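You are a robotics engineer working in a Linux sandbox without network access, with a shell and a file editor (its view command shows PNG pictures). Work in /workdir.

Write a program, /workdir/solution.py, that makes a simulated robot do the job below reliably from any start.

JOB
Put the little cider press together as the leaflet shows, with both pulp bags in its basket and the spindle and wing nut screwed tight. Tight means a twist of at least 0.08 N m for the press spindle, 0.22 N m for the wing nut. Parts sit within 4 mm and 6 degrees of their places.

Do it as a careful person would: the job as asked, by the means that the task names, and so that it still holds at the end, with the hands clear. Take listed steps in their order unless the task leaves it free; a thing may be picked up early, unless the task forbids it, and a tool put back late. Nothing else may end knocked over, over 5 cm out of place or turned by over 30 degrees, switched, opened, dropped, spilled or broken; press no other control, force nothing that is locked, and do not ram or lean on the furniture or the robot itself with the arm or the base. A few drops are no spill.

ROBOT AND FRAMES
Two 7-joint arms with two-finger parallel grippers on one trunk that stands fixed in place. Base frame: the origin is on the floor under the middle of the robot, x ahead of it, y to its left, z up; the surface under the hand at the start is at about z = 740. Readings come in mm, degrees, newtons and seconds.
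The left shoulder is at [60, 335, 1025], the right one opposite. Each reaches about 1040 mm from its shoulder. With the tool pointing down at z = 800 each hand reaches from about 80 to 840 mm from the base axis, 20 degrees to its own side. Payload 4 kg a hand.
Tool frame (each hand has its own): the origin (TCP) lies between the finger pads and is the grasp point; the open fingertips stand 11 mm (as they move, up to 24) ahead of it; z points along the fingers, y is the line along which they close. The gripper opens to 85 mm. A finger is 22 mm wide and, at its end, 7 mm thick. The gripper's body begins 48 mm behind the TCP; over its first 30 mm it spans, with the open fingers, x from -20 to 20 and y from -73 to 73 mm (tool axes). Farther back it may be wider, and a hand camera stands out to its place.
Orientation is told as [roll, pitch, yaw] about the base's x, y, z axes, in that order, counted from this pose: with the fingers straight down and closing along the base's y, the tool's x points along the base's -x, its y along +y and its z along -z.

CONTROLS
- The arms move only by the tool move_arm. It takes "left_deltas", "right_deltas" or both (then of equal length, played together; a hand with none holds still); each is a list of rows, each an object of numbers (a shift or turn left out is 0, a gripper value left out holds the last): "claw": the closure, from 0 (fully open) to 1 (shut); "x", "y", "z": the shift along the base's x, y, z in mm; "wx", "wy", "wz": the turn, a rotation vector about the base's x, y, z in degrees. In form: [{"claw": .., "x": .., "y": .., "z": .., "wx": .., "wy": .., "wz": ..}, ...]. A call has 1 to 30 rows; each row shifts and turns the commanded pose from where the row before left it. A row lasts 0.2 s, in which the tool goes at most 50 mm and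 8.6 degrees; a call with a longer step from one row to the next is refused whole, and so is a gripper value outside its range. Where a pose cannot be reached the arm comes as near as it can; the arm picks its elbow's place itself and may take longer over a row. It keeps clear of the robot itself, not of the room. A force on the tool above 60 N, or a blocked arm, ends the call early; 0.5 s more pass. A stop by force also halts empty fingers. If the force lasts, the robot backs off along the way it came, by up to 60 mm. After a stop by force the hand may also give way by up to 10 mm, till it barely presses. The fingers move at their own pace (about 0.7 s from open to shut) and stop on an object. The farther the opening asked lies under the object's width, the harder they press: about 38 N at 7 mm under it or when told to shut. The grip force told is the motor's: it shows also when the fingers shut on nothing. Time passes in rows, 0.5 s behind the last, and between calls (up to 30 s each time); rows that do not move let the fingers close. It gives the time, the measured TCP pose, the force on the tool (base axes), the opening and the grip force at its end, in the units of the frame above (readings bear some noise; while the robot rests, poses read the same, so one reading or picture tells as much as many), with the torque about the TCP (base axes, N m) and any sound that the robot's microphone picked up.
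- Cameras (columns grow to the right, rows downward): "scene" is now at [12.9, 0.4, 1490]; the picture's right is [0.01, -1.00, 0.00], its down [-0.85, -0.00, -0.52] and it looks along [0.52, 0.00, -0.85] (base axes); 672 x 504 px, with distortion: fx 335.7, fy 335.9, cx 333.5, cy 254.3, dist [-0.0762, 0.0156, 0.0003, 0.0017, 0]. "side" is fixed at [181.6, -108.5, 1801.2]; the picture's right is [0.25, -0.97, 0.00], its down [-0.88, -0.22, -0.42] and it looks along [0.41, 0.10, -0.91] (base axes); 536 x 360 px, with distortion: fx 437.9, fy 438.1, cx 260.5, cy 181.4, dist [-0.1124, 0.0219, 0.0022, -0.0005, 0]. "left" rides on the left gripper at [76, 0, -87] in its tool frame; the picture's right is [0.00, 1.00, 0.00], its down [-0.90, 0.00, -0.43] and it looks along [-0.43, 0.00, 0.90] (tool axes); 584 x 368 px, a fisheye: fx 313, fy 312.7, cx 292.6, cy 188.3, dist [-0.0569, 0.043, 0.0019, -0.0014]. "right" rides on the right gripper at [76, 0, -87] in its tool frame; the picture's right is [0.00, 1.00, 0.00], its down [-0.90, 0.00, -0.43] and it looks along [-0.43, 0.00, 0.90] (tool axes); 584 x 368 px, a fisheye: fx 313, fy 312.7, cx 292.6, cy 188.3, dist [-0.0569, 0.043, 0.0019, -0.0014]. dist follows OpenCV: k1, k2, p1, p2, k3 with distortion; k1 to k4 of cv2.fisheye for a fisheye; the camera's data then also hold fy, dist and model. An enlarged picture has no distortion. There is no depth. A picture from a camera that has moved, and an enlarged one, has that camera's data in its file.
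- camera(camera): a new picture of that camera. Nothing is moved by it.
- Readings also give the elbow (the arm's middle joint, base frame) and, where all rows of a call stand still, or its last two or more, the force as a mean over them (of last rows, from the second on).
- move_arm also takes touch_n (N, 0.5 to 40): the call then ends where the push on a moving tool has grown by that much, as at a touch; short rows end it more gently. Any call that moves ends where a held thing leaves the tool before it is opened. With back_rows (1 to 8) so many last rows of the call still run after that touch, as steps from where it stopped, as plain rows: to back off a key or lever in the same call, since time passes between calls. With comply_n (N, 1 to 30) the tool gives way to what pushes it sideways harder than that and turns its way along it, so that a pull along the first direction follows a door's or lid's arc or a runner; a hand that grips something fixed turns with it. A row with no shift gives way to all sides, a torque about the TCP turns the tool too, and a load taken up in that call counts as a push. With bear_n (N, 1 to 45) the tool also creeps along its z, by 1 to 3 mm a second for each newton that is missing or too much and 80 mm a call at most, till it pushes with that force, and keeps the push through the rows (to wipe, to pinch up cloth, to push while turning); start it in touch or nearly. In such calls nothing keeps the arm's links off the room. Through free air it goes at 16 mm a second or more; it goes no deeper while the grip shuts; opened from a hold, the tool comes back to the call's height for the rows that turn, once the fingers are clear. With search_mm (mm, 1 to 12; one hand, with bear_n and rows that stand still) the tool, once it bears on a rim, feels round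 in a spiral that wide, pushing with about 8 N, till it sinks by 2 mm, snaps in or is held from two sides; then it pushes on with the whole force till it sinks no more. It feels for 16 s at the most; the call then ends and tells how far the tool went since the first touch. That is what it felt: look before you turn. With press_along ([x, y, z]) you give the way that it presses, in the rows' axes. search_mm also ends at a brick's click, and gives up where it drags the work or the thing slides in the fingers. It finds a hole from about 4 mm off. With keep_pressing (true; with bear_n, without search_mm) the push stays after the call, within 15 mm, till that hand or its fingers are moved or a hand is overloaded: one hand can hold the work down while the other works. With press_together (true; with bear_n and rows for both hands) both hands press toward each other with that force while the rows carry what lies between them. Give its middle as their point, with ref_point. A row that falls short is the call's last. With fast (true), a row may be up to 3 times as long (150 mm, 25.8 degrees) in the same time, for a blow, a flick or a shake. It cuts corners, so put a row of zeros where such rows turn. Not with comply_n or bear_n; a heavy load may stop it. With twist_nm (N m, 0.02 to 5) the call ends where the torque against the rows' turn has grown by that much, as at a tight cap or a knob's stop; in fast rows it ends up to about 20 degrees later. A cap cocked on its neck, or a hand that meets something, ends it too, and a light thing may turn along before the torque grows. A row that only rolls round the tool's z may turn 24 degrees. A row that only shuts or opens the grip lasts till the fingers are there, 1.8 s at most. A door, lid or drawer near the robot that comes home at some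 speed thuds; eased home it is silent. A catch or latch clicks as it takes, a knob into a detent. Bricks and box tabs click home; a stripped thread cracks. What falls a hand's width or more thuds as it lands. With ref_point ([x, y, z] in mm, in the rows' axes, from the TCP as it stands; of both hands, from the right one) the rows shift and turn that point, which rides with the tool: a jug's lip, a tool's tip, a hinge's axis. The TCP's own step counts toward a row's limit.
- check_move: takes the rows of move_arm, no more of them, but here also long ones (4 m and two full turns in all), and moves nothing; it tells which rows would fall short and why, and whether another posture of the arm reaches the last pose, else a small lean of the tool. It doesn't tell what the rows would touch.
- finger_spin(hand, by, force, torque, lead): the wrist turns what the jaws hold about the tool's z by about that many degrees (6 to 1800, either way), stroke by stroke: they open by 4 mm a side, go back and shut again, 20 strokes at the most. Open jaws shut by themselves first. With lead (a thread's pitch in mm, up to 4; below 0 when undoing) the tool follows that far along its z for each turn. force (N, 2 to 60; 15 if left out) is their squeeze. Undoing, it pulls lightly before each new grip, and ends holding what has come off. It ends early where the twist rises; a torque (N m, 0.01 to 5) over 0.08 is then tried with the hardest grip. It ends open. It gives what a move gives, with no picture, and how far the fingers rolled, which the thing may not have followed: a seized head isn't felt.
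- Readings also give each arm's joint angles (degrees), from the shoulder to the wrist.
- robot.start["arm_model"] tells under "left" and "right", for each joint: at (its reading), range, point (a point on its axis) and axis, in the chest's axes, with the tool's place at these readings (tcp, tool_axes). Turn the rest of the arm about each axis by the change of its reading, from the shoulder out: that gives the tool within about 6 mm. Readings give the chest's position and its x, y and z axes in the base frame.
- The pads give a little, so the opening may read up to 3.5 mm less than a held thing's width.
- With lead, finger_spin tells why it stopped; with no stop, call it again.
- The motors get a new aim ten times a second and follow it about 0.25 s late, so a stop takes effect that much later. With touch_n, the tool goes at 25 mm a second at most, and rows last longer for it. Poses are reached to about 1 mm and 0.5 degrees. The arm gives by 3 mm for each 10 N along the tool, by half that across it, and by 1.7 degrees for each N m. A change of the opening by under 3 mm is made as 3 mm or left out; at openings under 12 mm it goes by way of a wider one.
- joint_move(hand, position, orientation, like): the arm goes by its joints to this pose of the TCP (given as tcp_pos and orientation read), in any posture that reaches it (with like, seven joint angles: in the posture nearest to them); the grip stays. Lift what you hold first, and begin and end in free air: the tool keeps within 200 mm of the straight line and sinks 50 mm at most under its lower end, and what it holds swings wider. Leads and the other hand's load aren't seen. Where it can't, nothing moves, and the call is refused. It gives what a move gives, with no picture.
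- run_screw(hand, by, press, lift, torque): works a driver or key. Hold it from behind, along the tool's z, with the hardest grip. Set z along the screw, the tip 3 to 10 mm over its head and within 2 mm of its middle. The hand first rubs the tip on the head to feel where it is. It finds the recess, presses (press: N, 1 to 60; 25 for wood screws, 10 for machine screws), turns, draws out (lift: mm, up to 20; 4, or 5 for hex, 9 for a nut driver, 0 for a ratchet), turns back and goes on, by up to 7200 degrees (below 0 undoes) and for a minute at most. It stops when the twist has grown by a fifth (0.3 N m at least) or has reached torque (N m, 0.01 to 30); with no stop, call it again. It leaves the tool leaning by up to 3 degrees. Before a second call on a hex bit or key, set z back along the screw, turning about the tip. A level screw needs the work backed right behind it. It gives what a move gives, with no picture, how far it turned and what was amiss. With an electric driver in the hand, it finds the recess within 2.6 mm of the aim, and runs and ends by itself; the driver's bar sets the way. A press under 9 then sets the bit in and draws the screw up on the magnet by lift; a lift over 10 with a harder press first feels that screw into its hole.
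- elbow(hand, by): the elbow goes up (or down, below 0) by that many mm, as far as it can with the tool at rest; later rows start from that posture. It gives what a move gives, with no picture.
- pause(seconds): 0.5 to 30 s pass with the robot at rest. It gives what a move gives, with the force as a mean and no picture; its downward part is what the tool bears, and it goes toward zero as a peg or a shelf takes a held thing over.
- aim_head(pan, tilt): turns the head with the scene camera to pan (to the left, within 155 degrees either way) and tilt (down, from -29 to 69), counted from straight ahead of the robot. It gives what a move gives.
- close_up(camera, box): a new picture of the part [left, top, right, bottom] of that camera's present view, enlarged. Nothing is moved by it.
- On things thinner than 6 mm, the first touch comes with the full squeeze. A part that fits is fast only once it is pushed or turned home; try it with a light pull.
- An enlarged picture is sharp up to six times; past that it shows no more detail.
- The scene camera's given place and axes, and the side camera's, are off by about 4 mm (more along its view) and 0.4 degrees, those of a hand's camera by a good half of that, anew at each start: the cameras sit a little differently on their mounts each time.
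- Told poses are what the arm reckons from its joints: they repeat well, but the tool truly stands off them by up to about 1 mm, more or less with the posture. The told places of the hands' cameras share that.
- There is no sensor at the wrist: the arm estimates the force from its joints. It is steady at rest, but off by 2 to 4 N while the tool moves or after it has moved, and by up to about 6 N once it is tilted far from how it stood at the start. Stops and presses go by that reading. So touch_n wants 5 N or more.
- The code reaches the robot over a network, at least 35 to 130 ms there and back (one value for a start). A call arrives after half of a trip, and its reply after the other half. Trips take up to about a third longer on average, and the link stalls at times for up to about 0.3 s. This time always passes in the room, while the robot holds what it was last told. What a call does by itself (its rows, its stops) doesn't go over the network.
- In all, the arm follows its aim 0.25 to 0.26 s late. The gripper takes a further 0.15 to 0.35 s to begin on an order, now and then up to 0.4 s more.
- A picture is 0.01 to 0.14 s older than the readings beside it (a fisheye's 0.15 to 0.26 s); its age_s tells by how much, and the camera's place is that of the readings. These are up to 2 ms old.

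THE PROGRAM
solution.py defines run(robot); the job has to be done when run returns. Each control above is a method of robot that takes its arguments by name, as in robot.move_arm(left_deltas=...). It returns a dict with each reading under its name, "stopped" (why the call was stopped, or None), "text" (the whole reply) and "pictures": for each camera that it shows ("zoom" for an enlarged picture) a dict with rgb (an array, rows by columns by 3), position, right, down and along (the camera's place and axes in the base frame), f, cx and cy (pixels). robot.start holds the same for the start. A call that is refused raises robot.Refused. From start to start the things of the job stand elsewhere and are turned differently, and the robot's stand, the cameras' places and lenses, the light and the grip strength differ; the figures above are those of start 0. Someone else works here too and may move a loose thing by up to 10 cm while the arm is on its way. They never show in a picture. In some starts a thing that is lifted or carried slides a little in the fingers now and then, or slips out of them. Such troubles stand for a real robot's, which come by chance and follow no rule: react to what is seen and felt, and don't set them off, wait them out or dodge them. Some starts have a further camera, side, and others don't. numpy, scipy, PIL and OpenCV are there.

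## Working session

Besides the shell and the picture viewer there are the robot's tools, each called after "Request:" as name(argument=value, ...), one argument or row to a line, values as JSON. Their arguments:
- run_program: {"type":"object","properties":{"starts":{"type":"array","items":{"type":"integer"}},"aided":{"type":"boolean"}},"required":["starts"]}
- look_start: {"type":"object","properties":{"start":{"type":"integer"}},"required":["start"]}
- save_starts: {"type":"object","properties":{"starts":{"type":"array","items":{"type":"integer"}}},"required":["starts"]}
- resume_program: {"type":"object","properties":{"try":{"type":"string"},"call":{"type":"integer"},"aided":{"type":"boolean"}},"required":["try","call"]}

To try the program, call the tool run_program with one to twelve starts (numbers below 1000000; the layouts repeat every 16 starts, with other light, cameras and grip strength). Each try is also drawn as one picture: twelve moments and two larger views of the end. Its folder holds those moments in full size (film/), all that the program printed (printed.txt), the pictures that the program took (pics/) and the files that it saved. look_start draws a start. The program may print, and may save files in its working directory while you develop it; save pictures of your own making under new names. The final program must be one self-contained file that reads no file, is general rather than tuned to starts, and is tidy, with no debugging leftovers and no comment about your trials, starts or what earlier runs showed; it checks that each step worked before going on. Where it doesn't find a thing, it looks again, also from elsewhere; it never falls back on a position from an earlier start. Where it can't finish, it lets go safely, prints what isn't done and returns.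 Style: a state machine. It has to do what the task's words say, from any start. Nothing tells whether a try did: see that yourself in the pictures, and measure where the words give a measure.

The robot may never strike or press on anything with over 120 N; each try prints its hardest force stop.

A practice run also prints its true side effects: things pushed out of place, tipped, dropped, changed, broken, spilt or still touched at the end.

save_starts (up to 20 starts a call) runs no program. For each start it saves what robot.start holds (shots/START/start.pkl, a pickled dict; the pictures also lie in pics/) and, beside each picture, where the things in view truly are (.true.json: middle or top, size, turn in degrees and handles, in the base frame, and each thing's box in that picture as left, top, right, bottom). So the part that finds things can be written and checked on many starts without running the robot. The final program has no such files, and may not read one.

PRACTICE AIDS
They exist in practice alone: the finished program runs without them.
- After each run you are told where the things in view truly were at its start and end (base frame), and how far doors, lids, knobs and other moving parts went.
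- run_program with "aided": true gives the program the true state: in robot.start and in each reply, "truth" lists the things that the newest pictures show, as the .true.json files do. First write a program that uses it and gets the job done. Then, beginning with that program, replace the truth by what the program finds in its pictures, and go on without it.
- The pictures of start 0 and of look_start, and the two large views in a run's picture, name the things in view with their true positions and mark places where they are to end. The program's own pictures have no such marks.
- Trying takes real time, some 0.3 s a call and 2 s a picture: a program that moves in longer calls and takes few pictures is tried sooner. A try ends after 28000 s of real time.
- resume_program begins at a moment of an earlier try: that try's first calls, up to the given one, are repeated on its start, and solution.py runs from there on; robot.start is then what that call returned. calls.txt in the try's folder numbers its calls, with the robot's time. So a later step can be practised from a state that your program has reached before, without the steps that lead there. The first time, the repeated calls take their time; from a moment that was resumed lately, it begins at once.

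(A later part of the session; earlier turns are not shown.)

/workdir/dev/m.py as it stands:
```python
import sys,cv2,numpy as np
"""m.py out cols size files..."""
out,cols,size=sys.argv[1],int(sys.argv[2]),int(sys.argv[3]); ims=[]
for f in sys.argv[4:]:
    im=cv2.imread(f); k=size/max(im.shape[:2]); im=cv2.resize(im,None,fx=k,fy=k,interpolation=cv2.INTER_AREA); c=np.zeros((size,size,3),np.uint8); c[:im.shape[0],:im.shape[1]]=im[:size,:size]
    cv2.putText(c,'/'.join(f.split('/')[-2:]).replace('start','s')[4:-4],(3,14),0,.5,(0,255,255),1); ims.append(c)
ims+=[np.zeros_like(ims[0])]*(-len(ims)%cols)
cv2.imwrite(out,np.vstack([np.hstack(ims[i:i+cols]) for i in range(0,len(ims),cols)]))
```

Request:
run_program(
  starts=[64,65,67,68,70,72,73,75,76,77,78,79],
  aided=true,
)

```text
start 64: the program ran to its end; ended at 746 s after 424 calls; force stops 0; side effects: none; picture: runs/034_start64/film.png
truly, at the start (base frame, mm): cider press pan middle [533.0, -9.0, 767.0], turned -172.0 degrees; oak stave middle [466.0, 335.0, 805.0], turned -90.0 degrees; oak stave middle [466.0, 285.0, 805.0], turned -90.0 degrees; oak stave middle [466.0, 235.0, 805.0], turned -90.0 degrees; oak stave middle [466.0, 185.0, 805.0], turned -90.0 degrees; oak stave middle [521.0, 335.0, 805.0], turned -90.0 degrees; oak stave middle [521.0, 285.0, 805.0], turned -90.0 degrees; oak stave middle [521.0, 235.0, 805.0], turned -90.0 degrees; oak stave middle [521.0, 185.0, 805.0], turned -90.0 degrees; basket hoop middle [703.0, 282.0, 749.0], turned 2.0 degrees; pulp bag middle [735.0, -206.0, 792.0], turned -134.0 degrees; half round board middle [675.0, -489.0, 753.0], turned -102.0 degrees; pressing block middle [785.0, -353.0, 752.0], turned 101.0 degrees;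 pulp bag middle [732.0, -28.0, 792.0], turned -151.0 degrees; half round board middle [452.0, -209.0, 753.0], turned -155.0 degrees; pressing block middle [600.0, -198.0, 752.0], turned 102.0 degrees
truly, at the end (base frame, mm): cider press pan middle [533.0, -9.0, 767.0], turned -172.0 degrees; oak stave middle [548.0, 33.0, 835.0], turned 166.0 degrees; oak stave middle [488.0, -49.0, 835.0], turned -59.0 degrees; oak stave middle [522.0, -74.0, 835.0], turned 166.0 degrees; oak stave middle [588.0, -34.0, 835.0], turned -104.0 degrees; oak stave middle [507.0, 27.0, 835.0], turned -149.0 degrees; oak stave middle [521.0, 285.0, 805.0], turned -90.0 degrees; oak stave middle [582.0, 7.0, 835.0], turned -59.0 degrees; oak stave middle [563.0, -68.0, 835.0], turned -149.0 degrees; basket hoop middle [703.0, 282.0, 749.0], turned 2.0 degrees; pulp bag middle [735.0, -206.0, 792.0], turned -134.0 degrees; half round board middle [675.0, -489.0, 753.0], turned -102.0 degrees; pressing block middle [785.0, -353.0, 752.0], turned 101.0 degrees; pulp bag middle [732.0, -28.0, 792.0], turned -151.0 degrees; half round board middle [452.0, -209.0, 753.0], turned -155.0 degrees; pressing block middle [600.0, -198.0, 752.0], turned 102.0 degrees
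#178 Trouble while the robot puts the part into its seat: the stave has left the fingers.
#274 Trouble while the robot looks for a missing thing with the hands' cameras: no stave is to be seen.
#304 Trouble while the robot looks for a missing thing with the hands' cameras: no stave is to be seen.
#334 Trouble while the robot looks for a missing thing with the hands' cameras: no stave is to be seen.
#364 Trouble while the robot looks for a missing thing with the hands' cameras: no stave is to be seen.
#394 Trouble while the robot looks for a missing thing with the hands' cameras: no stave is to be seen.
#424 Trouble while the robot looks for a missing thing with the hands' cameras: no stave is to be seen.
#424 pan (534.8 -21.5 740.1 yaw -171.9 tilt 0.0) calls 424 t 745.4 real 1112

start 65: the program ran to its end; ended at 1058 s after 535 calls; force stops 0; side effects: none; picture: runs/034_start65/film.png
truly, at the start (base frame, mm): cider press pan middle [501.0, 170.0, 767.0], turned -92.0 degrees; oak stave middle [416.0, 485.0, 805.0], turned -90.0 degrees; oak stave middle [416.0, 435.0, 805.0], turned -90.0 degrees; oak stave middle [416.0, 385.0, 805.0], turned -90.0 degrees; oak stave middle [416.0, 335.0, 805.0], turned -90.0 degrees; oak stave middle [471.0, 485.0, 805.0], turned -90.0 degrees; oak stave middle [471.0, 435.0, 805.0], turned -90.0 degrees; oak stave middle [471.0, 385.0, 805.0], turned -90.0 degrees; oak stave middle [471.0, 335.0, 805.0], turned -90.0 degrees; basket hoop middle [658.0, 445.0, 749.0], turned 171.0 degrees; pulp bag middle [662.0, 91.0, 792.0], turned 8.0 degrees; half round board middle [597.0, -298.0, 753.0], turned 49.0 degrees; pressing block middle [448.0, -201.0, 752.0], turned 91.0 degrees; pulp bag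 middle [638.0, -57.0, 792.0], turned 150.0 degrees; half round board middle [501.0, 17.0, 753.0], turned -79.0 degrees; pressing block middle [402.0, -11.0, 752.0], turned 76.0 degrees
truly, at the end (base frame, mm): cider press pan middle [501.0, 170.0, 767.0], turned -92.0 degrees; oak stave middle [564.0, 148.0, 835.0], turned -114.0 degrees; oak stave middle [463.0, 151.0, 835.0], turned -69.0 degrees; oak stave middle [494.0, 221.0, 835.0], turned -159.0 degrees; oak stave middle [536.0, 220.0, 835.0], turned -24.0 degrees; oak stave middle [567.0, 190.0, 835.0], turned -69.0 degrees; oak stave middle [464.0, 192.0, 835.0], turned -114.0 degrees; oak stave middle [492.0, 121.0, 835.0], turned -24.0 degrees; oak stave middle [533.0, 119.0, 835.0], turned -159.0 degrees; basket hoop middle [516.0, 172.0, 888.0], turned 167.0 degrees; pulp bag middle [513.0, 145.0, 828.0], turned -92.0 degrees; half round board middle [597.0, -298.0, 753.0], turned 49.0 degrees; pressing block middle [448.0, -201.0, 752.0], turned 91.0 degrees; pulp bag middle [523.0, 193.0, 835.0], turned 75.0 degrees; half round board middle [501.0, 17.0, 753.0], turned -79.0 degrees; pressing block middle [402.0, -11.0, 752.0], turned 76.0 degrees
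#430 Trouble while the robot looks how the part sits: the pulp bag is not in its seat.
#444 Trouble while the robot takes the part: the pulp bag is not where it was seen.
#459 Trouble while the robot takes the part: the pulp bag is not where it was seen.
#477 Trouble while the robot takes the part: the pulp bag is not where it was seen.
#507 Trouble while the robot looks for a missing thing with the hands' cameras: no pulp bag is to be seen.
#521 Trouble while the robot takes the part: the pulp bag is not where it was seen.
#535 Trouble while the robot takes the part: the pulp bag is not where it was seen.
#535 pan (517.2 171.5 740.0 yaw -95.4 tilt 0.0) calls 535 t 1057.9 real 1647

start 67: the program ran to its end; ended at 1594 s after 880 calls; force stops 0; side effects: none; picture: runs/034_start67/film.png
truly, at the start (base frame, mm): cider press pan middle [501.0, 101.0, 767.0], turned 165.0 degrees; oak stave middle [416.0, 435.0, 805.0], turned -90.0 degrees; oak stave middle [416.0, 385.0, 805.0], turned -90.0 degrees; oak stave middle [416.0, 335.0, 805.0], turned -90.0 degrees; oak stave middle [416.0, 285.0, 805.0], turned -90.0 degrees; oak stave middle [471.0, 435.0, 805.0], turned -90.0 degrees; oak stave middle [471.0, 385.0, 805.0], turned -90.0 degrees; oak stave middle [471.0, 335.0, 805.0], turned -90.0 degrees; oak stave middle [471.0, 285.0, 805.0], turned -90.0 degrees; basket hoop middle [626.0, 478.0, 749.0], turned 7.0 degrees; pulp bag middle [783.0, -140.0, 792.0], turned 146.0 degrees; half round board middle [421.0, -377.0, 753.0], turned 80.0 degrees; pressing block middle [693.0, -288.0, 752.0], turned 68.0 degrees; pulp bag middle [649.0, -117.0, 792.0], turned -29.0 degrees; half round board middle [470.0, -273.0, 753.0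], turned -135.0 degrees; pressing block middle [598.0, -300.0, 752.0], turned -55.0 degrees
truly, at the end (base frame, mm): cider press pan middle [501.0, 101.0, 767.0], turned 165.0 degrees; oak stave middle [542.0, 57.0, 835.0], turned -127.0 degrees; oak stave middle [444.0, 83.0, 835.0], turned -82.0 degrees; oak stave middle [490.0, 144.0, 835.0], turned -172.0 degrees; oak stave middle [506.0, 35.0, 835.0], turned -172.0 degrees; oak stave middle [552.0, 97.0, 835.0], turned -82.0 degrees; oak stave middle [454.0, 123.0, 835.0], turned -127.0 degrees; oak stave middle [465.0, 46.0, 835.0], turned -37.0 degrees; oak stave middle [531.0, 134.0, 835.0], turned -37.0 degrees; basket hoop middle [498.0, 89.0, 887.0], turned -36.0 degrees; pulp bag middle [474.0, 97.0, 828.0], turned 165.0 degrees; half round board middle [473.0, 97.0, 893.0], turned 165.0 degrees; pressing block middle [493.0, 69.0, 904.0], turned -14.0 degrees; pulp bag middle [522.0, 84.0, 828.0], turned -16.0 degrees; half round board middle [522.0, 83.0, 893.0], turned -15.0 degrees; pressing block middle [504.0, 110.0, 904.0], turned -14.0 degrees
#555 Trouble while the robot takes the part: the fingers did not get the block.
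#880 The press is put together.
#880 pan (497.1 89.7 739.7 yaw 165.1 tilt 0.0) calls 880 t 1593.8 real 2749

start 68: the program ran to its end; ended at 1670 s after 890 calls; force stops 0; side effects: none; picture: runs/034_start68/film.png
truly, at the start (base frame, mm): cider press pan middle [517.0, 124.0, 767.0], turned -175.0 degrees; oak stave middle [366.0, 435.0, 805.0], turned -90.0 degrees; oak stave middle [366.0, 385.0, 805.0], turned -90.0 degrees; oak stave middle [366.0, 335.0, 805.0], turned -90.0 degrees; oak stave middle [366.0, 285.0, 805.0], turned -90.0 degrees; oak stave middle [421.0, 435.0, 805.0], turned -90.0 degrees; oak stave middle [421.0, 385.0, 805.0], turned -90.0 degrees; oak stave middle [421.0, 335.0, 805.0], turned -90.0 degrees; oak stave middle [421.0, 285.0, 805.0], turned -90.0 degrees; basket hoop middle [641.0, 461.0, 749.0], turned 65.0 degrees; pulp bag middle [536.0, -80.0, 792.0], turned -20.0 degrees; half round board middle [339.0, -59.0, 753.0], turned -92.0 degrees; pressing block middle [365.0, 34.0, 752.0], turned 87.0 degrees; pulp bag middle [629.0, -382.0, 792.0], turned -69.0 degrees; half round board middle [357.0, -177.0, 753.0], turned -92.0 degrees; pressing block middle [491.0, -371.0, 752.0], turned -5.0 degrees
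truly, at the end (base frame, mm): cider press pan middle [517.0, 124.0, 767.0], turned -175.0 degrees; oak stave middle [567.0, 137.0, 835.0], turned -63.0 degrees; oak stave middle [466.0, 128.0, 835.0], turned -108.0 degrees; oak stave middle [469.0, 86.0, 835.0], turned -63.0 degrees; oak stave middle [570.0, 95.0, 835.0], turned -108.0 degrees; oak stave middle [502.0, 59.0, 835.0], turned 162.0 degrees; oak stave middle [493.0, 160.0, 835.0], turned -153.0 degrees; oak stave middle [535.0, 164.0, 835.0], turned -18.0 degrees; oak stave middle [544.0, 63.0, 835.0], turned -153.0 degrees; basket hoop middle [517.0, 111.0, 887.0], turned 40.0 degrees; pulp bag middle [543.0, 114.0, 828.0], turned 6.0 degrees; half round board middle [494.0, 110.0, 893.0], turned -176.0 degrees; pressing block middle [519.0, 90.0, 904.0], turned -175.0 degrees; pulp bag middle [494.0, 107.0, 828.0], turned -173.0 degrees; half round board middle [542.0, 113.0, 893.0], turned 5.0 degrees; pressing block middle [516.0, 132.0, 904.0], turned 5.0 degrees
#107 Trouble while the robot puts the part into its seat: the pan is not to be made out where it was.
#554 Trouble while the robot sets the part down within the builder's reach: the block has left the fingers.
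#635 Trouble while the robot sets the part down within the builder's reach: the washer has left the fingers.
#694 Trouble while the robot sets the part down within the builder's reach: the wing nut has left the fingers.
#890 The press is put together.
#890 pan (518.1 112.2 740.0 yaw -175.5 tilt 0.0) calls 890 t 1668.9 real 3089

start 70: the program ran to its end; ended at 1545 s after 821 calls; force stops 0; side effects: none; picture: runs/034_start70/film.png
truly, at the start (base frame, mm): cider press pan middle [604.0, 163.0, 767.0], turned 95.0 degrees; oak stave middle [466.0, 485.0, 805.0], turned -90.0 degrees; oak stave middle [466.0, 435.0, 805.0], turned -90.0 degrees; oak stave middle [466.0, 385.0, 805.0], turned -90.0 degrees; oak stave middle [466.0, 335.0, 805.0], turned -90.0 degrees; oak stave middle [521.0, 485.0, 805.0], turned -90.0 degrees; oak stave middle [521.0, 435.0, 805.0], turned -90.0 degrees; oak stave middle [521.0, 385.0, 805.0], turned -90.0 degrees; oak stave middle [521.0, 335.0, 805.0], turned -90.0 degrees; basket hoop middle [722.0, 420.0, 749.0], turned -98.0 degrees; pulp bag middle [740.0, -6.0, 792.0], turned 27.0 degrees; half round board middle [628.0, -57.0, 753.0], turned -123.0 degrees; pressing block middle [523.0, -21.0, 752.0], turned 97.0 degrees; pulp bag middle [466.0, -261.0, 792.0], turned -41.0 degrees; half round board middle [440.0, -77.0, 753.0], turned 90.0 degrees; pressing block middle [444.0, -146.0, 752.0], turned 21.0 degrees
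truly, at the end (base frame, mm): cider press pan middle [604.0, 163.0, 767.0], turned 95.0 degrees; oak stave middle [640.0, 187.0, 835.0], turned -63.0 degrees; oak stave middle [539.0, 178.0, 835.0], turned -108.0 degrees; oak stave middle [543.0, 136.0, 835.0], turned -63.0 degrees; oak stave middle [617.0, 113.0, 835.0], turned -153.0 degrees; oak stave middle [576.0, 109.0, 835.0], turned 163.0 degrees; oak stave middle [566.0, 211.0, 835.0], turned -152.0 degrees; oak stave middle [608.0, 214.0, 835.0], turned -18.0 degrees; oak stave middle [644.0, 145.0, 835.0], turned -107.0 degrees; basket hoop middle [592.0, 162.0, 887.0], turned -124.0 degrees; pulp bag middle [590.0, 186.0, 828.0], turned 97.0 degrees; half round board middle [594.0, 137.0, 893.0], turned -85.0 degrees; pressing block middle [614.0, 164.0, 904.0], turned 95.0 degrees; pulp bag middle [595.0, 137.0, 828.0], turned -84.0 degrees; half round board middle [590.0, 187.0, 893.0], turned 95.0 degrees; pressing block middle [571.0, 160.0, 904.0], turned 95.0 degrees
#821 The press is put together.
#821 pan (591.1 161.8 739.7 yaw 94.9 tilt 0.0) calls 821 t 1544.4 real 2796

start 72: the program ran to its end; ended at 1701 s after 942 calls; force stops 0; side effects: none; picture: runs/034_start72/film.png
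truly, at the start (base frame, mm): cider press pan middle [585.0, 92.0, 767.0], turned -16.0 degrees; oak stave middle [465.0, 435.0, 805.0], turned -90.0 degrees; oak stave middle [465.0, 385.0, 805.0], turned -90.0 degrees; oak stave middle [465.0, 335.0, 805.0], turned -90.0 degrees; oak stave middle [465.0, 285.0, 805.0], turned -90.0 degrees; oak stave middle [520.0, 435.0, 805.0], turned -90.0 degrees; oak stave middle [520.0, 385.0, 805.0], turned -90.0 degrees; oak stave middle [520.0, 335.0, 805.0], turned -90.0 degrees; oak stave middle [520.0, 285.0, 805.0], turned -90.0 degrees; basket hoop middle [712.0, 432.0, 749.0], turned -67.0 degrees; pulp bag middle [547.0, -92.0, 792.0], turned 107.0 degrees; half round board middle [609.0, -274.0, 753.0], turned -80.0 degrees; pressing block middle [564.0, -185.0, 752.0], turned -55.0 degrees; pulp bag middle [463.0, -268.0, 792.0], turned -55.0 degrees; half round board middle [471.0, -170.0, 753.0], turned -90.0 degrees; pressing block middle [450.0, -392.0, 752.0], turned -169.0 degrees
truly, at the end (base frame, mm): cider press pan middle [585.0, 92.0, 767.0], turned -16.0 degrees; oak stave middle [632.0, 70.0, 835.0], turned -128.0 degrees; oak stave middle [534.0, 97.0, 835.0], turned -83.0 degrees; oak stave middle [555.0, 61.0, 835.0], turned -38.0 degrees; oak stave middle [595.0, 49.0, 835.0], turned -173.0 degrees; oak stave middle [643.0, 110.0, 835.0], turned -83.0 degrees; oak stave middle [545.0, 137.0, 835.0], turned -128.0 degrees; oak stave middle [582.0, 158.0, 835.0], turned -173.0 degrees; oak stave middle [622.0, 147.0, 835.0], turned -38.0 degrees; basket hoop middle [588.0, 105.0, 887.0], turned -82.0 degrees; pulp bag middle [612.0, 97.0, 828.0], turned -15.0 degrees; half round board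 middle [564.0, 111.0, 893.0], turned 165.0 degrees; pressing block middle [595.0, 125.0, 904.0], turned -16.0 degrees; pulp bag middle [565.0, 110.0, 828.0], turned 163.0 degrees; half round board middle [613.0, 98.0, 893.0], turned -15.0 degrees; pressing block middle [584.0, 82.0, 904.0], turned 164.0 degrees
#405 Trouble while the robot takes the part: the fingers met something beside the pulp bag.
#466 Trouble while the robot takes the part: the fingers did not get the board.
#596 Trouble while the robot sets the part down within the builder's reach: the block has left the fingers.
#942 The press is put together.
#942 pan (589.1 104.9 739.4 yaw -15.1 tilt 0.0) calls 942 t 1700.2 real 2930

start 73: the program ran to its end; ended at 1713 s after 915 calls; force stops 0; side effects: none; picture: runs/034_start73/film.png
truly, at the start (base frame, mm): cider press pan middle [622.0, 63.0, 767.0], turned -12.0 degrees; oak stave middle [465.0, 385.0, 805.0], turned -90.0 degrees; oak stave middle [465.0, 335.0, 805.0], turned -90.0 degrees; oak stave middle [465.0, 285.0, 805.0], turned -90.0 degrees; oak stave middle [465.0, 235.0, 805.0], turned -90.0 degrees; oak stave middle [520.0, 385.0, 805.0], turned -90.0 degrees; oak stave middle [520.0, 335.0, 805.0], turned -90.0 degrees; oak stave middle [520.0, 285.0, 805.0], turned -90.0 degrees; oak stave middle [520.0, 235.0, 805.0], turned -90.0 degrees; basket hoop middle [684.0, 411.0, 749.0], turned 56.0 degrees; pulp bag middle [647.0, -216.0, 792.0], turned 115.0 degrees; half round board middle [427.0, -193.0, 753.0], turned 180.0 degrees; pressing block middle [741.0, -234.0, 752.0], turned 160.0 degrees; pulp bag middle [773.0, -71.0, 792.0], turned 2.0 degrees; half round board middle [509.0, -324.0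, 753.0], turned -85.0 degrees; pressing block middle [525.0, -210.0, 752.0], turned 30.0 degrees
truly, at the end (base frame, mm): cider press pan middle [622.0, 63.0, 767.0], turned -12.0 degrees; oak stave middle [570.0, 65.0, 835.0], turned -80.0 degrees; oak stave middle [593.0, 30.0, 835.0], turned -35.0 degrees; oak stave middle [634.0, 21.0, 835.0], turned -170.0 degrees; oak stave middle [669.0, 43.0, 835.0], turned -125.0 degrees; oak stave middle [579.0, 106.0, 835.0], turned -125.0 degrees; oak stave middle [615.0, 129.0, 835.0], turned -170.0 degrees; oak stave middle [656.0, 120.0, 835.0], turned -35.0 degrees; oak stave middle [678.0, 85.0, 835.0], turned -80.0 degrees; basket hoop middle [625.0, 75.0, 887.0], turned 43.0 degrees; pulp bag middle [648.0, 69.0, 828.0], turned -12.0 degrees; half round board middle [648.0, 69.0, 893.0], turned -12.0 degrees; pressing block middle [630.0, 95.0, 904.0], turned 168.0 degrees; pulp bag middle [600.0, 84.0, 828.0], turned 165.0 degrees; half round board middle [600.0, 81.0, 893.0], turned 167.0 degrees; pressing block middle [620.0, 54.0, 904.0], turned -13.0 degrees
#508 Trouble while the robot takes the part: the board is not where it was seen.
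#549 Trouble while the robot sets the part down within the builder's reach: there is no bare table where the board was to go.
#915 The press is put together.
#915 pan (624.0 74.9 739.1 yaw -12.4 tilt 0.0) calls 915 t 1711.9 real 2931

start 75: the program ran to its end; ended at 1054 s after 534 calls; force stops 0; side effects: none; picture: runs/034_start75/film.png
truly, at the start (base frame, mm): cider press pan middle [610.0, 199.0, 767.0], turned 114.0 degrees; oak stave middle [516.0, 535.0, 805.0], turned -90.0 degrees; oak stave middle [516.0, 485.0, 805.0], turned -90.0 degrees; oak stave middle [516.0, 435.0, 805.0], turned -90.0 degrees; oak stave middle [516.0, 385.0, 805.0], turned -90.0 degrees; oak stave middle [571.0, 535.0, 805.0], turned -90.0 degrees; oak stave middle [571.0, 485.0, 805.0], turned -90.0 degrees; oak stave middle [571.0, 435.0, 805.0], turned -90.0 degrees; oak stave middle [571.0, 385.0, 805.0], turned -90.0 degrees; basket hoop middle [735.0, 487.0, 749.0], turned -167.0 degrees; pulp bag middle [799.0, 138.0, 792.0], turned -145.0 degrees; half round board middle [471.0, -2.0, 753.0], turned 152.0 degrees; pressing block middle [465.0, -162.0, 752.0], turned 30.0 degrees; pulp bag middle [576.0, -37.0, 792.0], turned -117.0 degrees; half round board middle [511.0, -298.0, 753.0], turned -54.0 degrees; pressing block middle [709.0, -231.0, 752.0], turned 84.0 degrees
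truly, at the end (base frame, mm): cider press pan middle [610.0, 199.0, 767.0], turned 114.0 degrees; oak stave middle [636.0, 234.0, 835.0], turned -43.0 degrees; oak stave middle [597.0, 249.0, 835.0], turned -178.0 degrees; oak stave middle [544.0, 192.0, 835.0], turned -88.0 degrees; oak stave middle [638.0, 157.0, 835.0], turned -133.0 degrees; oak stave middle [601.0, 139.0, 835.0], turned -178.0 degrees; oak stave middle [562.0, 154.0, 835.0], turned -43.0 degrees; oak stave middle [559.0, 231.0, 835.0], turned -133.0 degrees; oak stave middle [652.0, 196.0, 835.0], turned -88.0 degrees; basket hoop middle [598.0, 194.0, 888.0], turned 159.0 degrees; pulp bag middle [674.0, 473.0, 757.0], turned -70.0 degrees; half round board middle [471.0, -2.0, 753.0], turned 152.0 degrees; pressing block middle [465.0, -162.0, 752.0], turned 30.0 degrees; pulp bag middle [610.0, 172.0, 828.0], turned -66.0 degrees; half round board middle [511.0, -298.0, 753.0], turned -54.0 degrees; pressing block middle [709.0, -231.0, 752.0], turned 84.0 degrees
#277 Trouble while the robot puts the part into its seat: the hoop has left the fingers.
#431 Trouble while the robot puts the part into its seat: the pulp bag has left the fingers.
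#450 Trouble while the robot takes the part: the pulp bag is not where it was seen.
#464 Trouble while the robot takes the part: the pulp bag is not where it was seen.
#494 Trouble while the robot looks for a missing thing with the hands' cameras: no pulp bag is to be seen.
#512 Trouble while the robot takes the part: the pulp bag is not where it was seen.
#534 Trouble while the robot takes the part: the pulp bag is not where it was seen.
#534 pan (598.5 193.7 739.6 yaw 114.6 tilt 0.0) calls 534 t 1053.4 real 1648

start 76: the program ran to its end; ended at 1449 s after 791 calls; force stops 0; side effects: none; picture: runs/034_start76/film.png
truly, at the start (base frame, mm): cider press pan middle [468.0, 181.0, 767.0], turned 71.0 degrees; oak stave middle [416.0, 535.0, 805.0], turned -90.0 degrees; oak stave middle [416.0, 485.0, 805.0], turned -90.0 degrees; oak stave middle [416.0, 435.0, 805.0], turned -90.0 degrees; oak stave middle [416.0, 385.0, 805.0], turned -90.0 degrees; oak stave middle [471.0, 535.0, 805.0], turned -90.0 degrees; oak stave middle [471.0, 485.0, 805.0], turned -90.0 degrees; oak stave middle [471.0, 435.0, 805.0], turned -90.0 degrees; oak stave middle [471.0, 385.0, 805.0], turned -90.0 degrees; basket hoop middle [628.0, 512.0, 749.0], turned 108.0 degrees; pulp bag middle [656.0, 49.0, 792.0], turned -151.0 degrees; half round board middle [512.0, -16.0, 753.0], turned 40.0 degrees; pressing block middle [693.0, -104.0, 752.0], turned -75.0 degrees; pulp bag middle [398.0, -17.0, 792.0], turned -9.0 degrees; half round board middle [663.0, 204.0, 753.0], turned 143.0 degrees; pressing block middle [510.0, -150.0, 752.0], turned -42.0 degrees
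truly, at the end (base frame, mm): cider press pan middle [468.0, 181.0, 767.0], turned 71.0 degrees; oak stave middle [498.0, 149.0, 835.0], turned -132.0 degrees; oak stave middle [402.0, 182.0, 835.0], turned -86.0 degrees; oak stave middle [453.0, 239.0, 835.0], turned -177.0 degrees; oak stave middle [493.0, 226.0, 835.0], turned -42.0 degrees; oak stave middle [512.0, 188.0, 835.0], turned -86.0 degrees; oak stave middle [415.0, 221.0, 835.0], turned -132.0 degrees; oak stave middle [420.0, 144.0, 835.0], turned -42.0 degrees; oak stave middle [460.0, 130.0, 835.0], turned -177.0 degrees; basket hoop middle [457.0, 185.0, 887.0], turned 87.0 degrees; pulp bag middle [449.0, 161.0, 828.0], turned -110.0 degrees; half round board middle [464.0, 207.0, 893.0], turned 71.0 degrees; pressing block middle [435.0, 192.0, 904.0], turned -109.0 degrees; pulp bag middle [464.0, 209.0, 828.0], turned 70.0 degrees; half round board middle [449.0, 161.0, 893.0], turned -109.0 degrees; pressing block middle [477.0, 178.0, 904.0], turned -109.0 degrees
#791 The press is put together.
#791 pan (456.9 185.8 739.7 yaw 70.9 tilt 0.0) calls 791 t 1448.7 real 2566

start 77: the program ran to its end; ended at 1526 s after 847 calls; force stops 0; side effects: none; picture: runs/034_start77/film.png
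truly, at the start (base frame, mm): cider press pan middle [568.0, 43.0, 767.0], turned -89.0 degrees; oak stave middle [465.0, 385.0, 805.0], turned -90.0 degrees; oak stave middle [465.0, 335.0, 805.0], turned -90.0 degrees; oak stave middle [465.0, 285.0, 805.0], turned -90.0 degrees; oak stave middle [465.0, 235.0, 805.0], turned -90.0 degrees; oak stave middle [520.0, 385.0, 805.0], turned -90.0 degrees; oak stave middle [520.0, 335.0, 805.0], turned -90.0 degrees; oak stave middle [520.0, 285.0, 805.0], turned -90.0 degrees; oak stave middle [520.0, 235.0, 805.0], turned -90.0 degrees; basket hoop middle [679.0, 418.0, 749.0], turned 20.0 degrees; pulp bag middle [560.0, -149.0, 792.0], turned 156.0 degrees; half round board middle [420.0, -23.0, 753.0], turned -180.0 degrees; pressing block middle [490.0, -121.0, 752.0], turned -106.0 degrees; pulp bag middle [641.0, -229.0, 792.0], turned 179.0 degrees; half round board middle [402.0, 96.0, 753.0], turned 175.0 degrees; pressing block middle [738.0, -293.0, 752.0], turned -33.0 degrees
truly, at the end (base frame, mm): cider press pan middle [568.0, 43.0, 767.0], turned -89.0 degrees; oak stave middle [630.0, 66.0, 835.0], turned -66.0 degrees; oak stave middle [529.0, 63.0, 835.0], turned -111.0 degrees; oak stave middle [600.0, 94.0, 835.0], turned -21.0 degrees; oak stave middle [631.0, 23.0, 835.0], turned -111.0 degrees; oak stave middle [561.0, -8.0, 835.0], turned -21.0 degrees; oak stave middle [558.0, 94.0, 835.0], turned -156.0 degrees; oak stave middle [530.0, 21.0, 835.0], turned -66.0 degrees; oak stave middle [602.0, -7.0, 835.0], turned -156.0 degrees; basket hoop middle [580.0, 44.0, 887.0], turned -12.0 degrees; pulp bag middle [582.0, 18.0, 828.0], turned -90.0 degrees; half round board middle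 [581.0, 17.0, 893.0], turned -88.0 degrees; pressing block middle [602.0, 43.0, 904.0], turned -89.0 degrees; pulp bag middle [579.0, 68.0, 828.0], turned 91.0 degrees; half round board middle [580.0, 68.0, 893.0], turned 91.0 degrees; pressing block middle [558.0, 42.0, 904.0], turned 91.0 degrees
#401 Trouble while the robot takes the part: the fingers met something beside the pulp bag.
#847 The press is put together.
#847 pan (580.3 43.3 740.5 yaw -89.0 tilt 0.0) calls 847 t 1525.3 real 2735

start 78: the program ran to its end; ended at 1824 s after 1029 calls; force stops 0; side effects: none; picture: runs/034_start78/film.png
truly, at the start (base frame, mm): cider press pan middle [596.0, 66.0, 767.0], turned -83.0 degrees; oak stave middle [515.0, 385.0, 805.0], turned -90.0 degrees; oak stave middle [515.0, 335.0, 805.0], turned -90.0 degrees; oak stave middle [515.0, 285.0, 805.0], turned -90.0 degrees; oak stave middle [515.0, 235.0, 805.0], turned -90.0 degrees; oak stave middle [570.0, 385.0, 805.0], turned -90.0 degrees; oak stave middle [570.0, 335.0, 805.0], turned -90.0 degrees; oak stave middle [570.0, 285.0, 805.0], turned -90.0 degrees; oak stave middle [570.0, 235.0, 805.0], turned -90.0 degrees; basket hoop middle [757.0, 449.0, 749.0], turned 97.0 degrees; pulp bag middle [794.0, 40.0, 792.0], turned 32.0 degrees; half round board middle [541.0, -124.0, 753.0], turned -69.0 degrees; pressing block middle [797.0, -162.0, 752.0], turned 17.0 degrees; pulp bag middle [736.0, -299.0, 792.0], turned -18.0 degrees; half round board middle [582.0, -222.0, 753.0], turned -94.0 degrees; pressing block middle [742.0, -66.0, 752.0], turned -88.0 degrees
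truly, at the end (base frame, mm): cider press pan middle [596.0, 66.0, 767.0], turned -83.0 degrees; oak stave middle [656.0, 95.0, 835.0], turned -60.0 degrees; oak stave middle [555.0, 82.0, 835.0], turned -105.0 degrees; oak stave middle [623.0, 121.0, 835.0], turned -15.0 degrees; oak stave middle [662.0, 53.0, 835.0], turned -105.0 degrees; oak stave middle [594.0, 15.0, 835.0], turned 165.0 degrees; oak stave middle [581.0, 115.0, 835.0], turned -150.0 degrees; oak stave middle [561.0, 40.0, 835.0], turned -60.0 degrees; oak stave middle [636.0, 20.0, 835.0], turned -150.0 degrees; basket hoop middle [608.0, 68.0, 887.0], turned 105.0 degrees; pulp bag middle [602.0, 92.0, 828.0], turned 102.0 degrees; half round board middle [611.0, 43.0, 893.0], turned -83.0 degrees; pressing block middle [630.0, 70.0, 904.0], turned 96.0 degrees; pulp bag middle [612.0, 43.0, 828.0], turned -83.0 degrees; half round board middle [606.0, 93.0, 893.0], turned 97.0 degrees; pressing block middle [586.0, 66.0, 904.0], turned -84.0 degrees
#891 Trouble while the robot looks how the part sits: the wing nut is not in its seat.
#906 Trouble while the robot takes the part: the wing nut is not where it was seen.
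#937 Trouble while the robot looks for a missing thing with the hands' cameras: no wing nut is to be seen.
#952 Trouble while the robot takes the part: the wing nut is not where it was seen.
#983 Trouble while the robot looks for a missing thing with the hands' cameras: no wing nut is to be seen.
#998 Trouble while the robot takes the part: the wing nut is not where it was seen.
#1029 Trouble while the robot looks for a missing thing with the hands' cameras: no wing nut is to be seen.
#1029 pan (608.3 68.2 739.5 yaw -82.7 tilt 0.0) calls 1029 t 1824.0 real 3147

start 79: the program ran to its end; ended at 722 s after 428 calls; force stops 0; side effects: none; picture: runs/034_start79/film.png
truly, at the start (base frame, mm): cider press pan middle [496.0, 189.0, 767.0], turned -1.0 degrees; oak stave middle [466.0, 485.0, 805.0], turned -90.0 degrees; oak stave middle [466.0, 435.0, 805.0], turned -90.0 degrees; oak stave middle [466.0, 385.0, 805.0], turned -90.0 degrees; oak stave middle [466.0, 335.0, 805.0], turned -90.0 degrees; oak stave middle [521.0, 485.0, 805.0], turned -90.0 degrees; oak stave middle [521.0, 435.0, 805.0], turned -90.0 degrees; oak stave middle [521.0, 385.0, 805.0], turned -90.0 degrees; oak stave middle [521.0, 335.0, 805.0], turned -90.0 degrees; basket hoop middle [671.0, 477.0, 749.0], turned 26.0 degrees; pulp bag middle [653.0, -107.0, 792.0], turned 166.0 degrees; half round board middle [699.0, 138.0, 753.0], turned 83.0 degrees; pressing block middle [587.0, -198.0, 752.0], turned 121.0 degrees; pulp bag middle [453.0, -183.0, 792.0], turned -147.0 degrees; half round board middle [644.0, -310.0, 753.0], turned -106.0 degrees; pressing block middle [553.0, 14.0, 752.0], turned -25.0 degrees
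truly, at the end (base frame, mm): cider press pan middle [496.0, 189.0, 767.0], turned -1.0 degrees; oak stave middle [547.0, 179.0, 835.0], turned -113.0 degrees; oak stave middle [445.0, 180.0, 835.0], turned -68.0 degrees; oak stave middle [475.0, 150.0, 835.0], turned -23.0 degrees; oak stave middle [517.0, 150.0, 835.0], turned -158.0 degrees; oak stave middle [548.0, 221.0, 835.0], turned -68.0 degrees; oak stave middle [476.0, 252.0, 835.0], turned -158.0 degrees; oak stave middle [520.0, 385.0, 805.0], turned -90.0 degrees; oak stave middle [518.0, 251.0, 835.0], turned -23.0 degrees; basket hoop middle [671.0, 477.0, 749.0], turned 26.0 degrees; pulp bag middle [653.0, -107.0, 792.0], turned 166.0 degrees; half round board middle [699.0, 138.0, 753.0], turned 83.0 degrees; pressing block middle [587.0, -198.0, 752.0], turned 121.0 degrees; pulp bag middle [453.0, -183.0, 792.0], turned -147.0 degrees; half round board middle [644.0, -310.0, 753.0], turned -106.0 degrees; pressing block middle [553.0, 14.0, 752.0], turned -25.0 degrees
#156 Trouble while the robot puts the part into its seat: the stave has left the fingers.
#278 Trouble while the robot looks for a missing thing with the hands' cameras: no stave is to be seen.
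#308 Trouble while the robot looks for a missing thing with the hands' cameras: no stave is to be seen.
#338 Trouble while the robot looks for a missing thing with the hands' cameras: no stave is to be seen.
#368 Trouble while the robot looks for a missing thing with the hands' cameras: no stave is to be seen.
#398 Trouble while the robot looks for a missing thing with the hands' cameras: no stave is to be seen.
#428 Trouble while the robot looks for a missing thing with the hands' cameras: no stave is to be seen.
#428 pan (497.0 201.3 740.5 yaw -0.2 tilt 0.0) calls 428 t 721.5 real 1064
```

```bash
cd /workdir; grep -c ok /tmp/f3.txt; grep -v " ok " /tmp/f3.txt | cut -c1-330; p(){ echo "== $1"; grep -B$3 -A$4 -m1 "$2" runs/034_start$1/log.txt | cut -c1-220; }; p 64 "left the fingers" 8 6; p 79 "left the fingers" 8 4; p 75 "hoop has left" 6 3;  p 75 "bag has left" 7 12; p 65 "not in its seat" 14 3; p 78 "not in its seat" 14 3
```

```text
105
108 TROUBLE choose no hand can take the board ['(811.5 -273.7 740.0 yaw -88.9 tilt 0.0)'] pan (580.0 -6.8 740.0 yaw -46.6 tilt 0.0) 678s cpu 8 p bag:r>(500,-180)L0 board:r>(479,-212)L0 asher:l>(680,280)L17
111 TROUBLE choose no hand can take the board ['(772.2 -148.6 740.0 yaw -47.8 tilt 0.0)'] pan (638.1 80.7 740.0 yaw -95.9 tilt 0.0) 705s cpu 16 p bag:r>(460,-220)L0 board:r>(561,-148)L0 block:l>(600,320)L0 asher:l>(640,400)L12
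122 TROUBLE choose no hand can take the board ['(798.6 -270.2 740.0 yaw -59.5 tilt 0.0)'] pan (580.0 43.2 740.0 yaw 46.9 tilt 0.0) 726s cpu 11 p bag:r>(560,-120)L0 p bag:r>(560,-120)L6 board:r>(416,-220)L0 g nut:l>(640,320)L0 asher:l>(660,400)L0 block:l>(720,140)L9
124 TROUBLE choose no hand can take the board ['(901.4 -326.9 740.0 yaw 146.1 tilt 0.0)'] pan (555.7 34.9 740.0 yaw 59.9 tilt 0.0) 670s cpu 10 p bag:r>(540,-160)L0 p bag:r>(560,-140)L5 board:r>(519,-172)L1 block:l>(660,300)L15
130 TROUBLE choose no hand can take the board ['(818.4 -113.6 740.0 yaw 60.3 tilt 0.0)'] pan (681.7 236.1 740.0 yaw 111.1 tilt 0.0) 671s cpu 21 p bag:r>(500,-160)L0 p bag:l>(680,60)L13 block:l>(660,460)L7 block:l>(540,300)L7
146 TROUBLE choose no hand can take the board ['(842.2 -239.8 740.0 yaw -134.5 tilt 0.0)'] pan (555.7 34.9 740.0 yaw -136.0 tilt 0.0) 723s cpu 9 p bag:r>(520,-120)L0 p bag:r>(500,-100)L0 board:r>(479,-108)L0 block:l>(680,300)L0 g nut:l>(700,380)L5 block:l>(640,220)L13
169 TROUBLE set_down the left hand has no free way ['(570.0 235.0 746.0 yaw 0.0 tilt 0.0)', '(570.0 285.0 746.0 yaw 0.0 tilt 0.0)'] pan (675.5 83.2 740.0 yaw 166.7 tilt 0.0) 108s cpu 28 p bag:l>(700,120)L0
175 TROUBLE choose no hand can take the board ['(825.1 -93.2 740.0 yaw 164.1 tilt 0.0)'] pan (674.5 224.7 740.0 yaw 14.8 tilt 0.0) 703s cpu 14 p bag:r>(540,-120)L17 board:r>(532,-139)L0 asher:l>(680,460)L0 g nut:l>(540,300)L0 block:l>(640,380)L9
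177 TROUBLE choose no hand can take the board ['(801.6 14.6 740.0 yaw -125.3 tilt 0.0)'] pan (681.7 236.1 740.0 yaw -145.6 tilt 0.0) 693s cpu 22 p bag:r>(580,-100)L0 block:l>(680,460)L0 g nut:l>(540,300)L0
181 TROUBLE choose no hand can take the board ['(765.7 -25.2 740.0 yaw 63.5 tilt 0.0)'] pan (556.7 184.9 740.0 yaw -127.3 tilt 0.0) 703s cpu 9 p bag:r>(580,-120)L0 board:r>(588,-59)L0 asher:l>(720,140)L0 block:l>(720,260)L12 block:l>(720,460)L25
188 TROUBLE choose no hand can take the block ['(432.6 180.0 740.0 yaw 89.4 tilt 0.0)'] pan (564.0 169.6 740.0 yaw -150.5 tilt 0.0) 704s cpu 8 p bag:r>(660,0)L0 board:r>(652,-61)L0 g nut:l>(680,440)L15
195 TROUBLE choose no hand can take the block ['(425.2 -55.7 740.0 yaw -157.2 tilt 0.0)'] pan (434.7 79.1 740.0 yaw 110.1 tilt 0.0) 820s cpu 12 p bag:r>(540,-80)L0 board:r>(559,-8)L0 board:r>(644,-60)L0 g nut:l>(560,380)L0 asher:l>(620,220)L6
197 TROUBLE choose no hand can take the board ['(813.1 -352.3 740.0 yaw 100.1 tilt 0.0)'] pan (607.9 67.5 740.0 yaw -155.2 tilt 0.0) 669s cpu 9 p bag:r>(580,-100)L13 board:r>(539,-152)L0 block:l>(680,300)L10 asher:l>(700,380)L21
199 TROUBLE choose no hand can take the board ['(771.2 -51.3 740.0 yaw 70.9 tilt 0.0)'] pan (533.2 163.3 740.0 yaw 106.2 tilt 0.0) 653s cpu 8 p bag:r>(560,-140)L0 p bag:r>(600,-100)L4 block:l>(600,400)L0 block:l>(700,420)L17
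211 TROUBLE set_down the left hand has no free way ['(571.0 235.0 746.0 yaw 0.0 tilt 0.0)', '(571.0 285.0 746.0 yaw 0.0 tilt 0.0)'] pan (676.5 83.2 740.0 yaw 76.5 tilt 0.0) 107s cpu 17 p bag:l>(700,120)L0
219 TROUBLE pick the left hand has no free way ['(817.6 -113.0 740.0 yaw 119.7 tilt 0.0)'] pan (599.0 44.1 740.0 yaw 46.5 tilt 0.0) 681s cpu 9 p bag:r>(500,-120)L2 board:r>(540,-184)L0 g nut:l>(700,340)L12 block:l>(640,260)L23
== 64
      #165 stop[l] stopped in row 7 (left hand): the force on the too F[-0.3, -0.3, 1.2] T[0.03, 0.12, -0.09] z887.5 
      lower True [0.0, 0.6, -0.6]
#168 t297 r452 CHECK 
      #170 seated stave [-0.1, 0.8, -0.8] [0.2, 0.1, 0.1] q0.95 TRUE-est [1.1, 0.7, -0.1] yaw 0 tilt 0/0.0
#170 t298 r455 PICK stave left (520.4 282.7 746.1 yaw -0.0 tilt 0.0)
      #172 find rack 1.69 (493.3 257.4 740.1 yaw -0.1 tilt 0.0)
#176 t310 r469 SEAT 
      #178 stop[l] stopped in row 4 (left hand): the held thing left  F[-0.3, -2.2, -1.2] T[0.47, -0.14, -0.02] z998.8 
Trouble while the robot puts the part into its seat: the stave has left the fingers.
#178 t314 r474 RECOVER 
#179 t316 r476 SURVEY 
      survey pan 1.61, rack 1.82, lp bag 1.86, lp bag 1.77, holder 1.60, hoop 1.74, board 1.81, board 1.72, block 1.61, block 1.60, ng nut 1.55, washer 1.28
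#188 t320 r494 FIND_PAN 
      #190 pan (534.8 -21.5 740.1 yaw -171.6 tilt 0.0) q0.64
#190 t332 r508 PICK stave left (465.9 332.4 746.1 yaw -0.1 tilt 0.0)
== 79
      #143 stop[l] stopped in row 6 (left hand): the force on the too F[1.2, 0.2, 0.3] T[0.03, 0.24, 0.05] z891.5 
      lower True [0.0, 0.2, -0.8]
#146 t260 r382 CHECK 
      #148 seated stave [-0.1, 0.4, -1.5] [-0.1, -0.2, 0.1] q1.00 TRUE-est [-1.0, 1.3, -0.5] yaw 0 tilt 0/0.0
#148 t261 r384 PICK stave left (521.3 383.9 746.5 yaw 0.2 tilt 0.0)
      #150 find rack 1.71 (494.3 408.3 740.5 yaw -0.0 tilt 0.0)
#154 t272 r397 SEAT 
      #156 stop[l] stopped in row 6 (left hand): the held thing left  F[-2.0, -1.1, 0.3] T[0.09, -0.14, -0.04] z1027.6 ['heard: thud']
Trouble while the robot puts the part into its seat: the stave has left the fingers.
#156 t276 r402 RECOVER 
#157 t278 r405 SURVEY 
      survey pan 1.43, rack 1.68, lp bag 1.77, lp bag 1.57, holder 1.75, hoop 1.69, board 1.85, board 1.80, block 1.86, block 1.72, ng nut 1.23, washer 1.31
#166 t281 r421 FIND_PAN 
== 75
#259 t437 r653 SURVEY 
      survey pan 1.71, lp bag 1.90, lp bag 1.75, holder 1.60, hoop 1.67, board 1.86, board 1.79, block 1.58, block 1.56, ng nut 1.44, washer 1.37
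#268 t442 r679 PICK hoop left (738.1 487.7 739.6 yaw 0.0 tilt 0.0)
      #272 find hoop 1.42 (735.5 487.0 739.6 yaw 0.0 tilt 0.0)
#276 t472 r709 SEAT 
      #277 stop[l] stopped in row 7 (left hand): the held thing left  F[-1.5, -1.0, 0.8] T[0.17, -0.16, 0.14] z946.8 ['heard: thud']
Trouble while the robot puts the part into its seat: the hoop has left the fingers.
#277 t474 r713 RECOVER 
#278 t476 r715 SURVEY 
      survey pan 1.72, lp bag 1.90, lp bag 1.74, holder 1.60, hoop 1.72, board 1.85, board 1.78, block 1.58, block 1.56, ng nut 1.46, washer 1.37
== 75
#409 t854 r1345 SET_DOWN 
      #415 load [-1.7, 0.4, 0.9] [0.4, -0.3, -0.4] q(0.75, 0.75, 14) TRUE-est [-1.0, -0.0, 2.0] yaw -2 tilt 1/0.3
      #417 stop[l] stopped in row 6 (left hand): the force on the too F[0.7, 0.7, -1.5] T[-0.19, 0.45, 0.09] z845.3 
#419 t869 r1368 PICK pulp bag left (700.0 480.0 739.6 yaw -150.0 tilt 0.0)
      #423 find pulp bag 1.64 (701.6 480.4 739.6 yaw -150.7 tilt 0.0)
#430 t885 r1387 SEAT 
      #431 stop[l] stopped in row 7 (left hand): the held thing left  F[0.0, 1.0, 0.4] T[-0.11, 0.07, 0.19] z1007.3 ['heard: thud']
Trouble while the robot puts the part into its seat: the pulp bag has left the fingers.
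#431 t887 r1390 RECOVER 
#432 t889 r1392 SURVEY 
      survey pan 1.71, lp bag 1.12, board 1.87, board 1.80, block 1.59, block 1.53, ng nut 1.44, washer 1.35
#441 t895 r1412 FIND_PAN 
      #443 pan (598.2 193.7 739.6 yaw 114.7 tilt 0.0) q0.72
#443 t908 r1427 PICK pulp bag left (634.2 449.9 739.6 yaw 60.2 tilt 0.0)
      #446 find pulp bag 1.10 (652.5 453.5 739.6 yaw 81.6 tilt 0.0)
#446 t914 r1434 PICK pulp bag left (652.5 453.5 739.6 yaw 81.6 tilt 0.0)
      #448 find pulp bag 1.09 (666.1 454.6 739.6 yaw 105.3 tilt 0.0)
#448 t916 r1437 PICK pulp bag left (666.1 454.6 739.6 yaw 105.3 tilt 0.0)
      #450 find pulp bag 0.92 (672.4 456.9 739.6 yaw 115.9 tilt 0.0)
Trouble while the robot takes the part: the pulp bag is not where it was seen.
== 65
#377 t804 r1291 PICK pulp bag right (640.9 -56.1 740.0 yaw 151.0 tilt 0.0)
      #381 find pulp bag 1.78 (638.9 -55.2 740.0 yaw 149.5 tilt 0.0)
#387 t825 r1311 SET_DOWN 
      #393 load [-0.7, -0.4, 0.8] [-0.2, -0.8, 0.2] q(0.9, 0.91, 14) TRUE-est [0.0, -1.0, 0.0] yaw 1 tilt 0/0.8
      #395 stop[r] stopped in row 6 (right hand): the force on the to F[-0.4, -0.8, -2.4] T[0.07, -0.08, -0.06] z841.2 
#397 t839 r1330 PICK pulp bag left (540.0 -80.0 740.0 yaw 120.0 tilt 0.0)
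      #401 find pulp bag 1.56 (541.5 -82.6 740.0 yaw 120.2 tilt 0.0)
#410 t862 r1353 SEAT 
      #416 load [-0.3, -0.2, 0.0] [0.2, -0.0, -0.4] q(0.72, 0.72, 14) TRUE-est [-1.0, 1.0, 1.0] yaw 0 tilt 0/0.2
      #417 look_at_pan [0.1, -0.5, 0.0] [0.0, 0.0, 0.3] q0.52
      lower True [-0.1, 0.5, 42.3]
#426 t887 r1387 CHECK 
      #428 seated pulp bag [-2.7, -12.4, 0.1] [0.1, 0.0, -22.1] q0.42 TRUE-est [-4.0, -7.8, 7.0] yaw -13 tilt 15/0.0
      #430 seated pulp bag [-4.4, -7.1, -0.2] [0.0, -0.2, -12.6] q0.40 TRUE-est [-4.0, -7.8, 7.0] yaw -13 tilt 15/0.0
Trouble while the robot looks how the part sits: the pulp bag is not in its seat.
#430 t892 r1396 RECOVER 
#431 t894 r1398 SURVEY 
      survey pan 1.51, lp bag 1.28, board 1.85, board 0.87, block 1.44, block 1.08, ng nut 1.57, washer 1.24
== 78
      #859 twist T[0.15, 0.18, 0.04] z956.5
      #863 seated wing nut [1.3, 0.6, -0.0] [0.5, -1.5, 0.2] q0.91 
      #871 twist T[-0.01, 0.07, 0.04] z953.8
      #871 stop[l] stopped in row 23 (left hand): the torque grew by  F[0.8, 0.5, 1.6] T[-0.01, 0.07, 0.04] z953.8 
      #872 twist T[-0.12, 0.11, 0.48] z953.7
      #876 seated wing nut [2.1, 0.8, 3.8] [-0.2, -0.0, -11.3] q0.57 
      #878 seated wing nut [0.3, -0.3, 0.6] [-0.2, -0.4, 0.5] q0.53 
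      #884 twist T[-0.02, 0.01, 0.3] z959.5
      #884 stop[l] stopped in row 3 (left hand): the torque grew by t F[-3.0, -1.1, 0.9] T[-0.02, 0.01, 0.3] z959.5 
      #885 twist T[0.14, -0.16, 0.1] z959.5
      #885 stop[l] stopped in row 4 (left hand): the torque grew by t F[-1.5, -1.4, 0.8] T[0.14, -0.16, 0.1] z959.5 
#887 t1610 r2888 CHECK 
      #889 seated wing nut [0.8, -1.2, -1.5] [-0.7, -0.2, 19.2] q0.42 
      #891 seated wing nut [-0.6, 1.0, -0.9] [0.3, 0.4, 1.5] q0.48 
Trouble while the robot looks how the part sits: the wing nut is not in its seat.
#891 t1614 r2894 RECOVER 
#892 t1617 r2896 SURVEY 
      survey pan 1.56, ng nut 1.28
```

```bash
cd /workdir; for x in "64 170 179" "79 149 157" "75 270 278" "75 424 432"; do set -- $x; echo "== $1"; sed -n "$2,$3p" runs/034_start$1/calls.txt | cut -c1-200; done; ls runs/034_start64 | head -5; ls runs/034_start64/film | head -30
```

```text
== 64
170 298.3 s close_up
171 301.8 s move_arm
172 301.9 s close_up
173 303.4 s move_arm
174 306.9 s move_arm
175 308.3 s move_arm
176 310.5 s move_arm
177 312.4 s move_arm
178 313.8 s move_arm
179 315.9 s move_arm
== 79
149 263.7 s move_arm
150 263.8 s close_up
151 265.2 s move_arm
152 268.6 s move_arm
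153 269.8 s move_arm
154 272.0 s move_arm
155 273.9 s move_arm
156 275.5 s move_arm
157 277.5 s move_arm
== 75
270 462.8 s move_arm
271 464.2 s move_arm
272 464.2 s close_up
273 466.8 s move_arm
274 469.4 s move_arm
275 470.7 s move_arm
276 472.1 s move_arm
277 474.2 s move_arm
278 476.2 s move_arm
== 75
424 875.6 s move_arm
425 877.0 s move_arm
426 878.0 s move_arm
427 878.9 s move_arm
428 881.9 s move_arm
429 883.5 s move_arm
430 884.9 s move_arm
431 887.3 s move_arm
432 889.3 s move_arm
calls.txt
film
film.png
log.txt
pics
00_0s.png
01_51s.png
02_79s.png
03_114s.png
04_165s.png
05_207s.png
06_291s.png
07_357s.png
08_472s.png
09_622s.png
10_682s.png
11_746s.png
```

```bash
cd /workdir; R=runs/034_start; python3 dev/m.py /tmp/a.png 4 400 ${R}65/v0417_look_at_pan.png ${R}65/v0428_check.png ${R}65/v0430_check.png ${R}75/v0446_find.png ${R}78/v0863_check.png ${R}78/v0876_check.png ${R}78/v0878_check.png ${R}78/v0889_check.png ${R}78/v0891_check.png $(ls ${R}67/v055[0-4]_find.png | tail -1) $(ls ${R}72/v046[0-4]_find.png | tail -1) $(ls ${R}72/v040[0-4]_find.png | tail -1)
```

```text
ls: cannot access 'runs/034_start72/v046[0-4]_find.png': No such file or directory
ls: cannot access 'runs/034_start72/v040[0-4]_find.png': No such file or directory
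```

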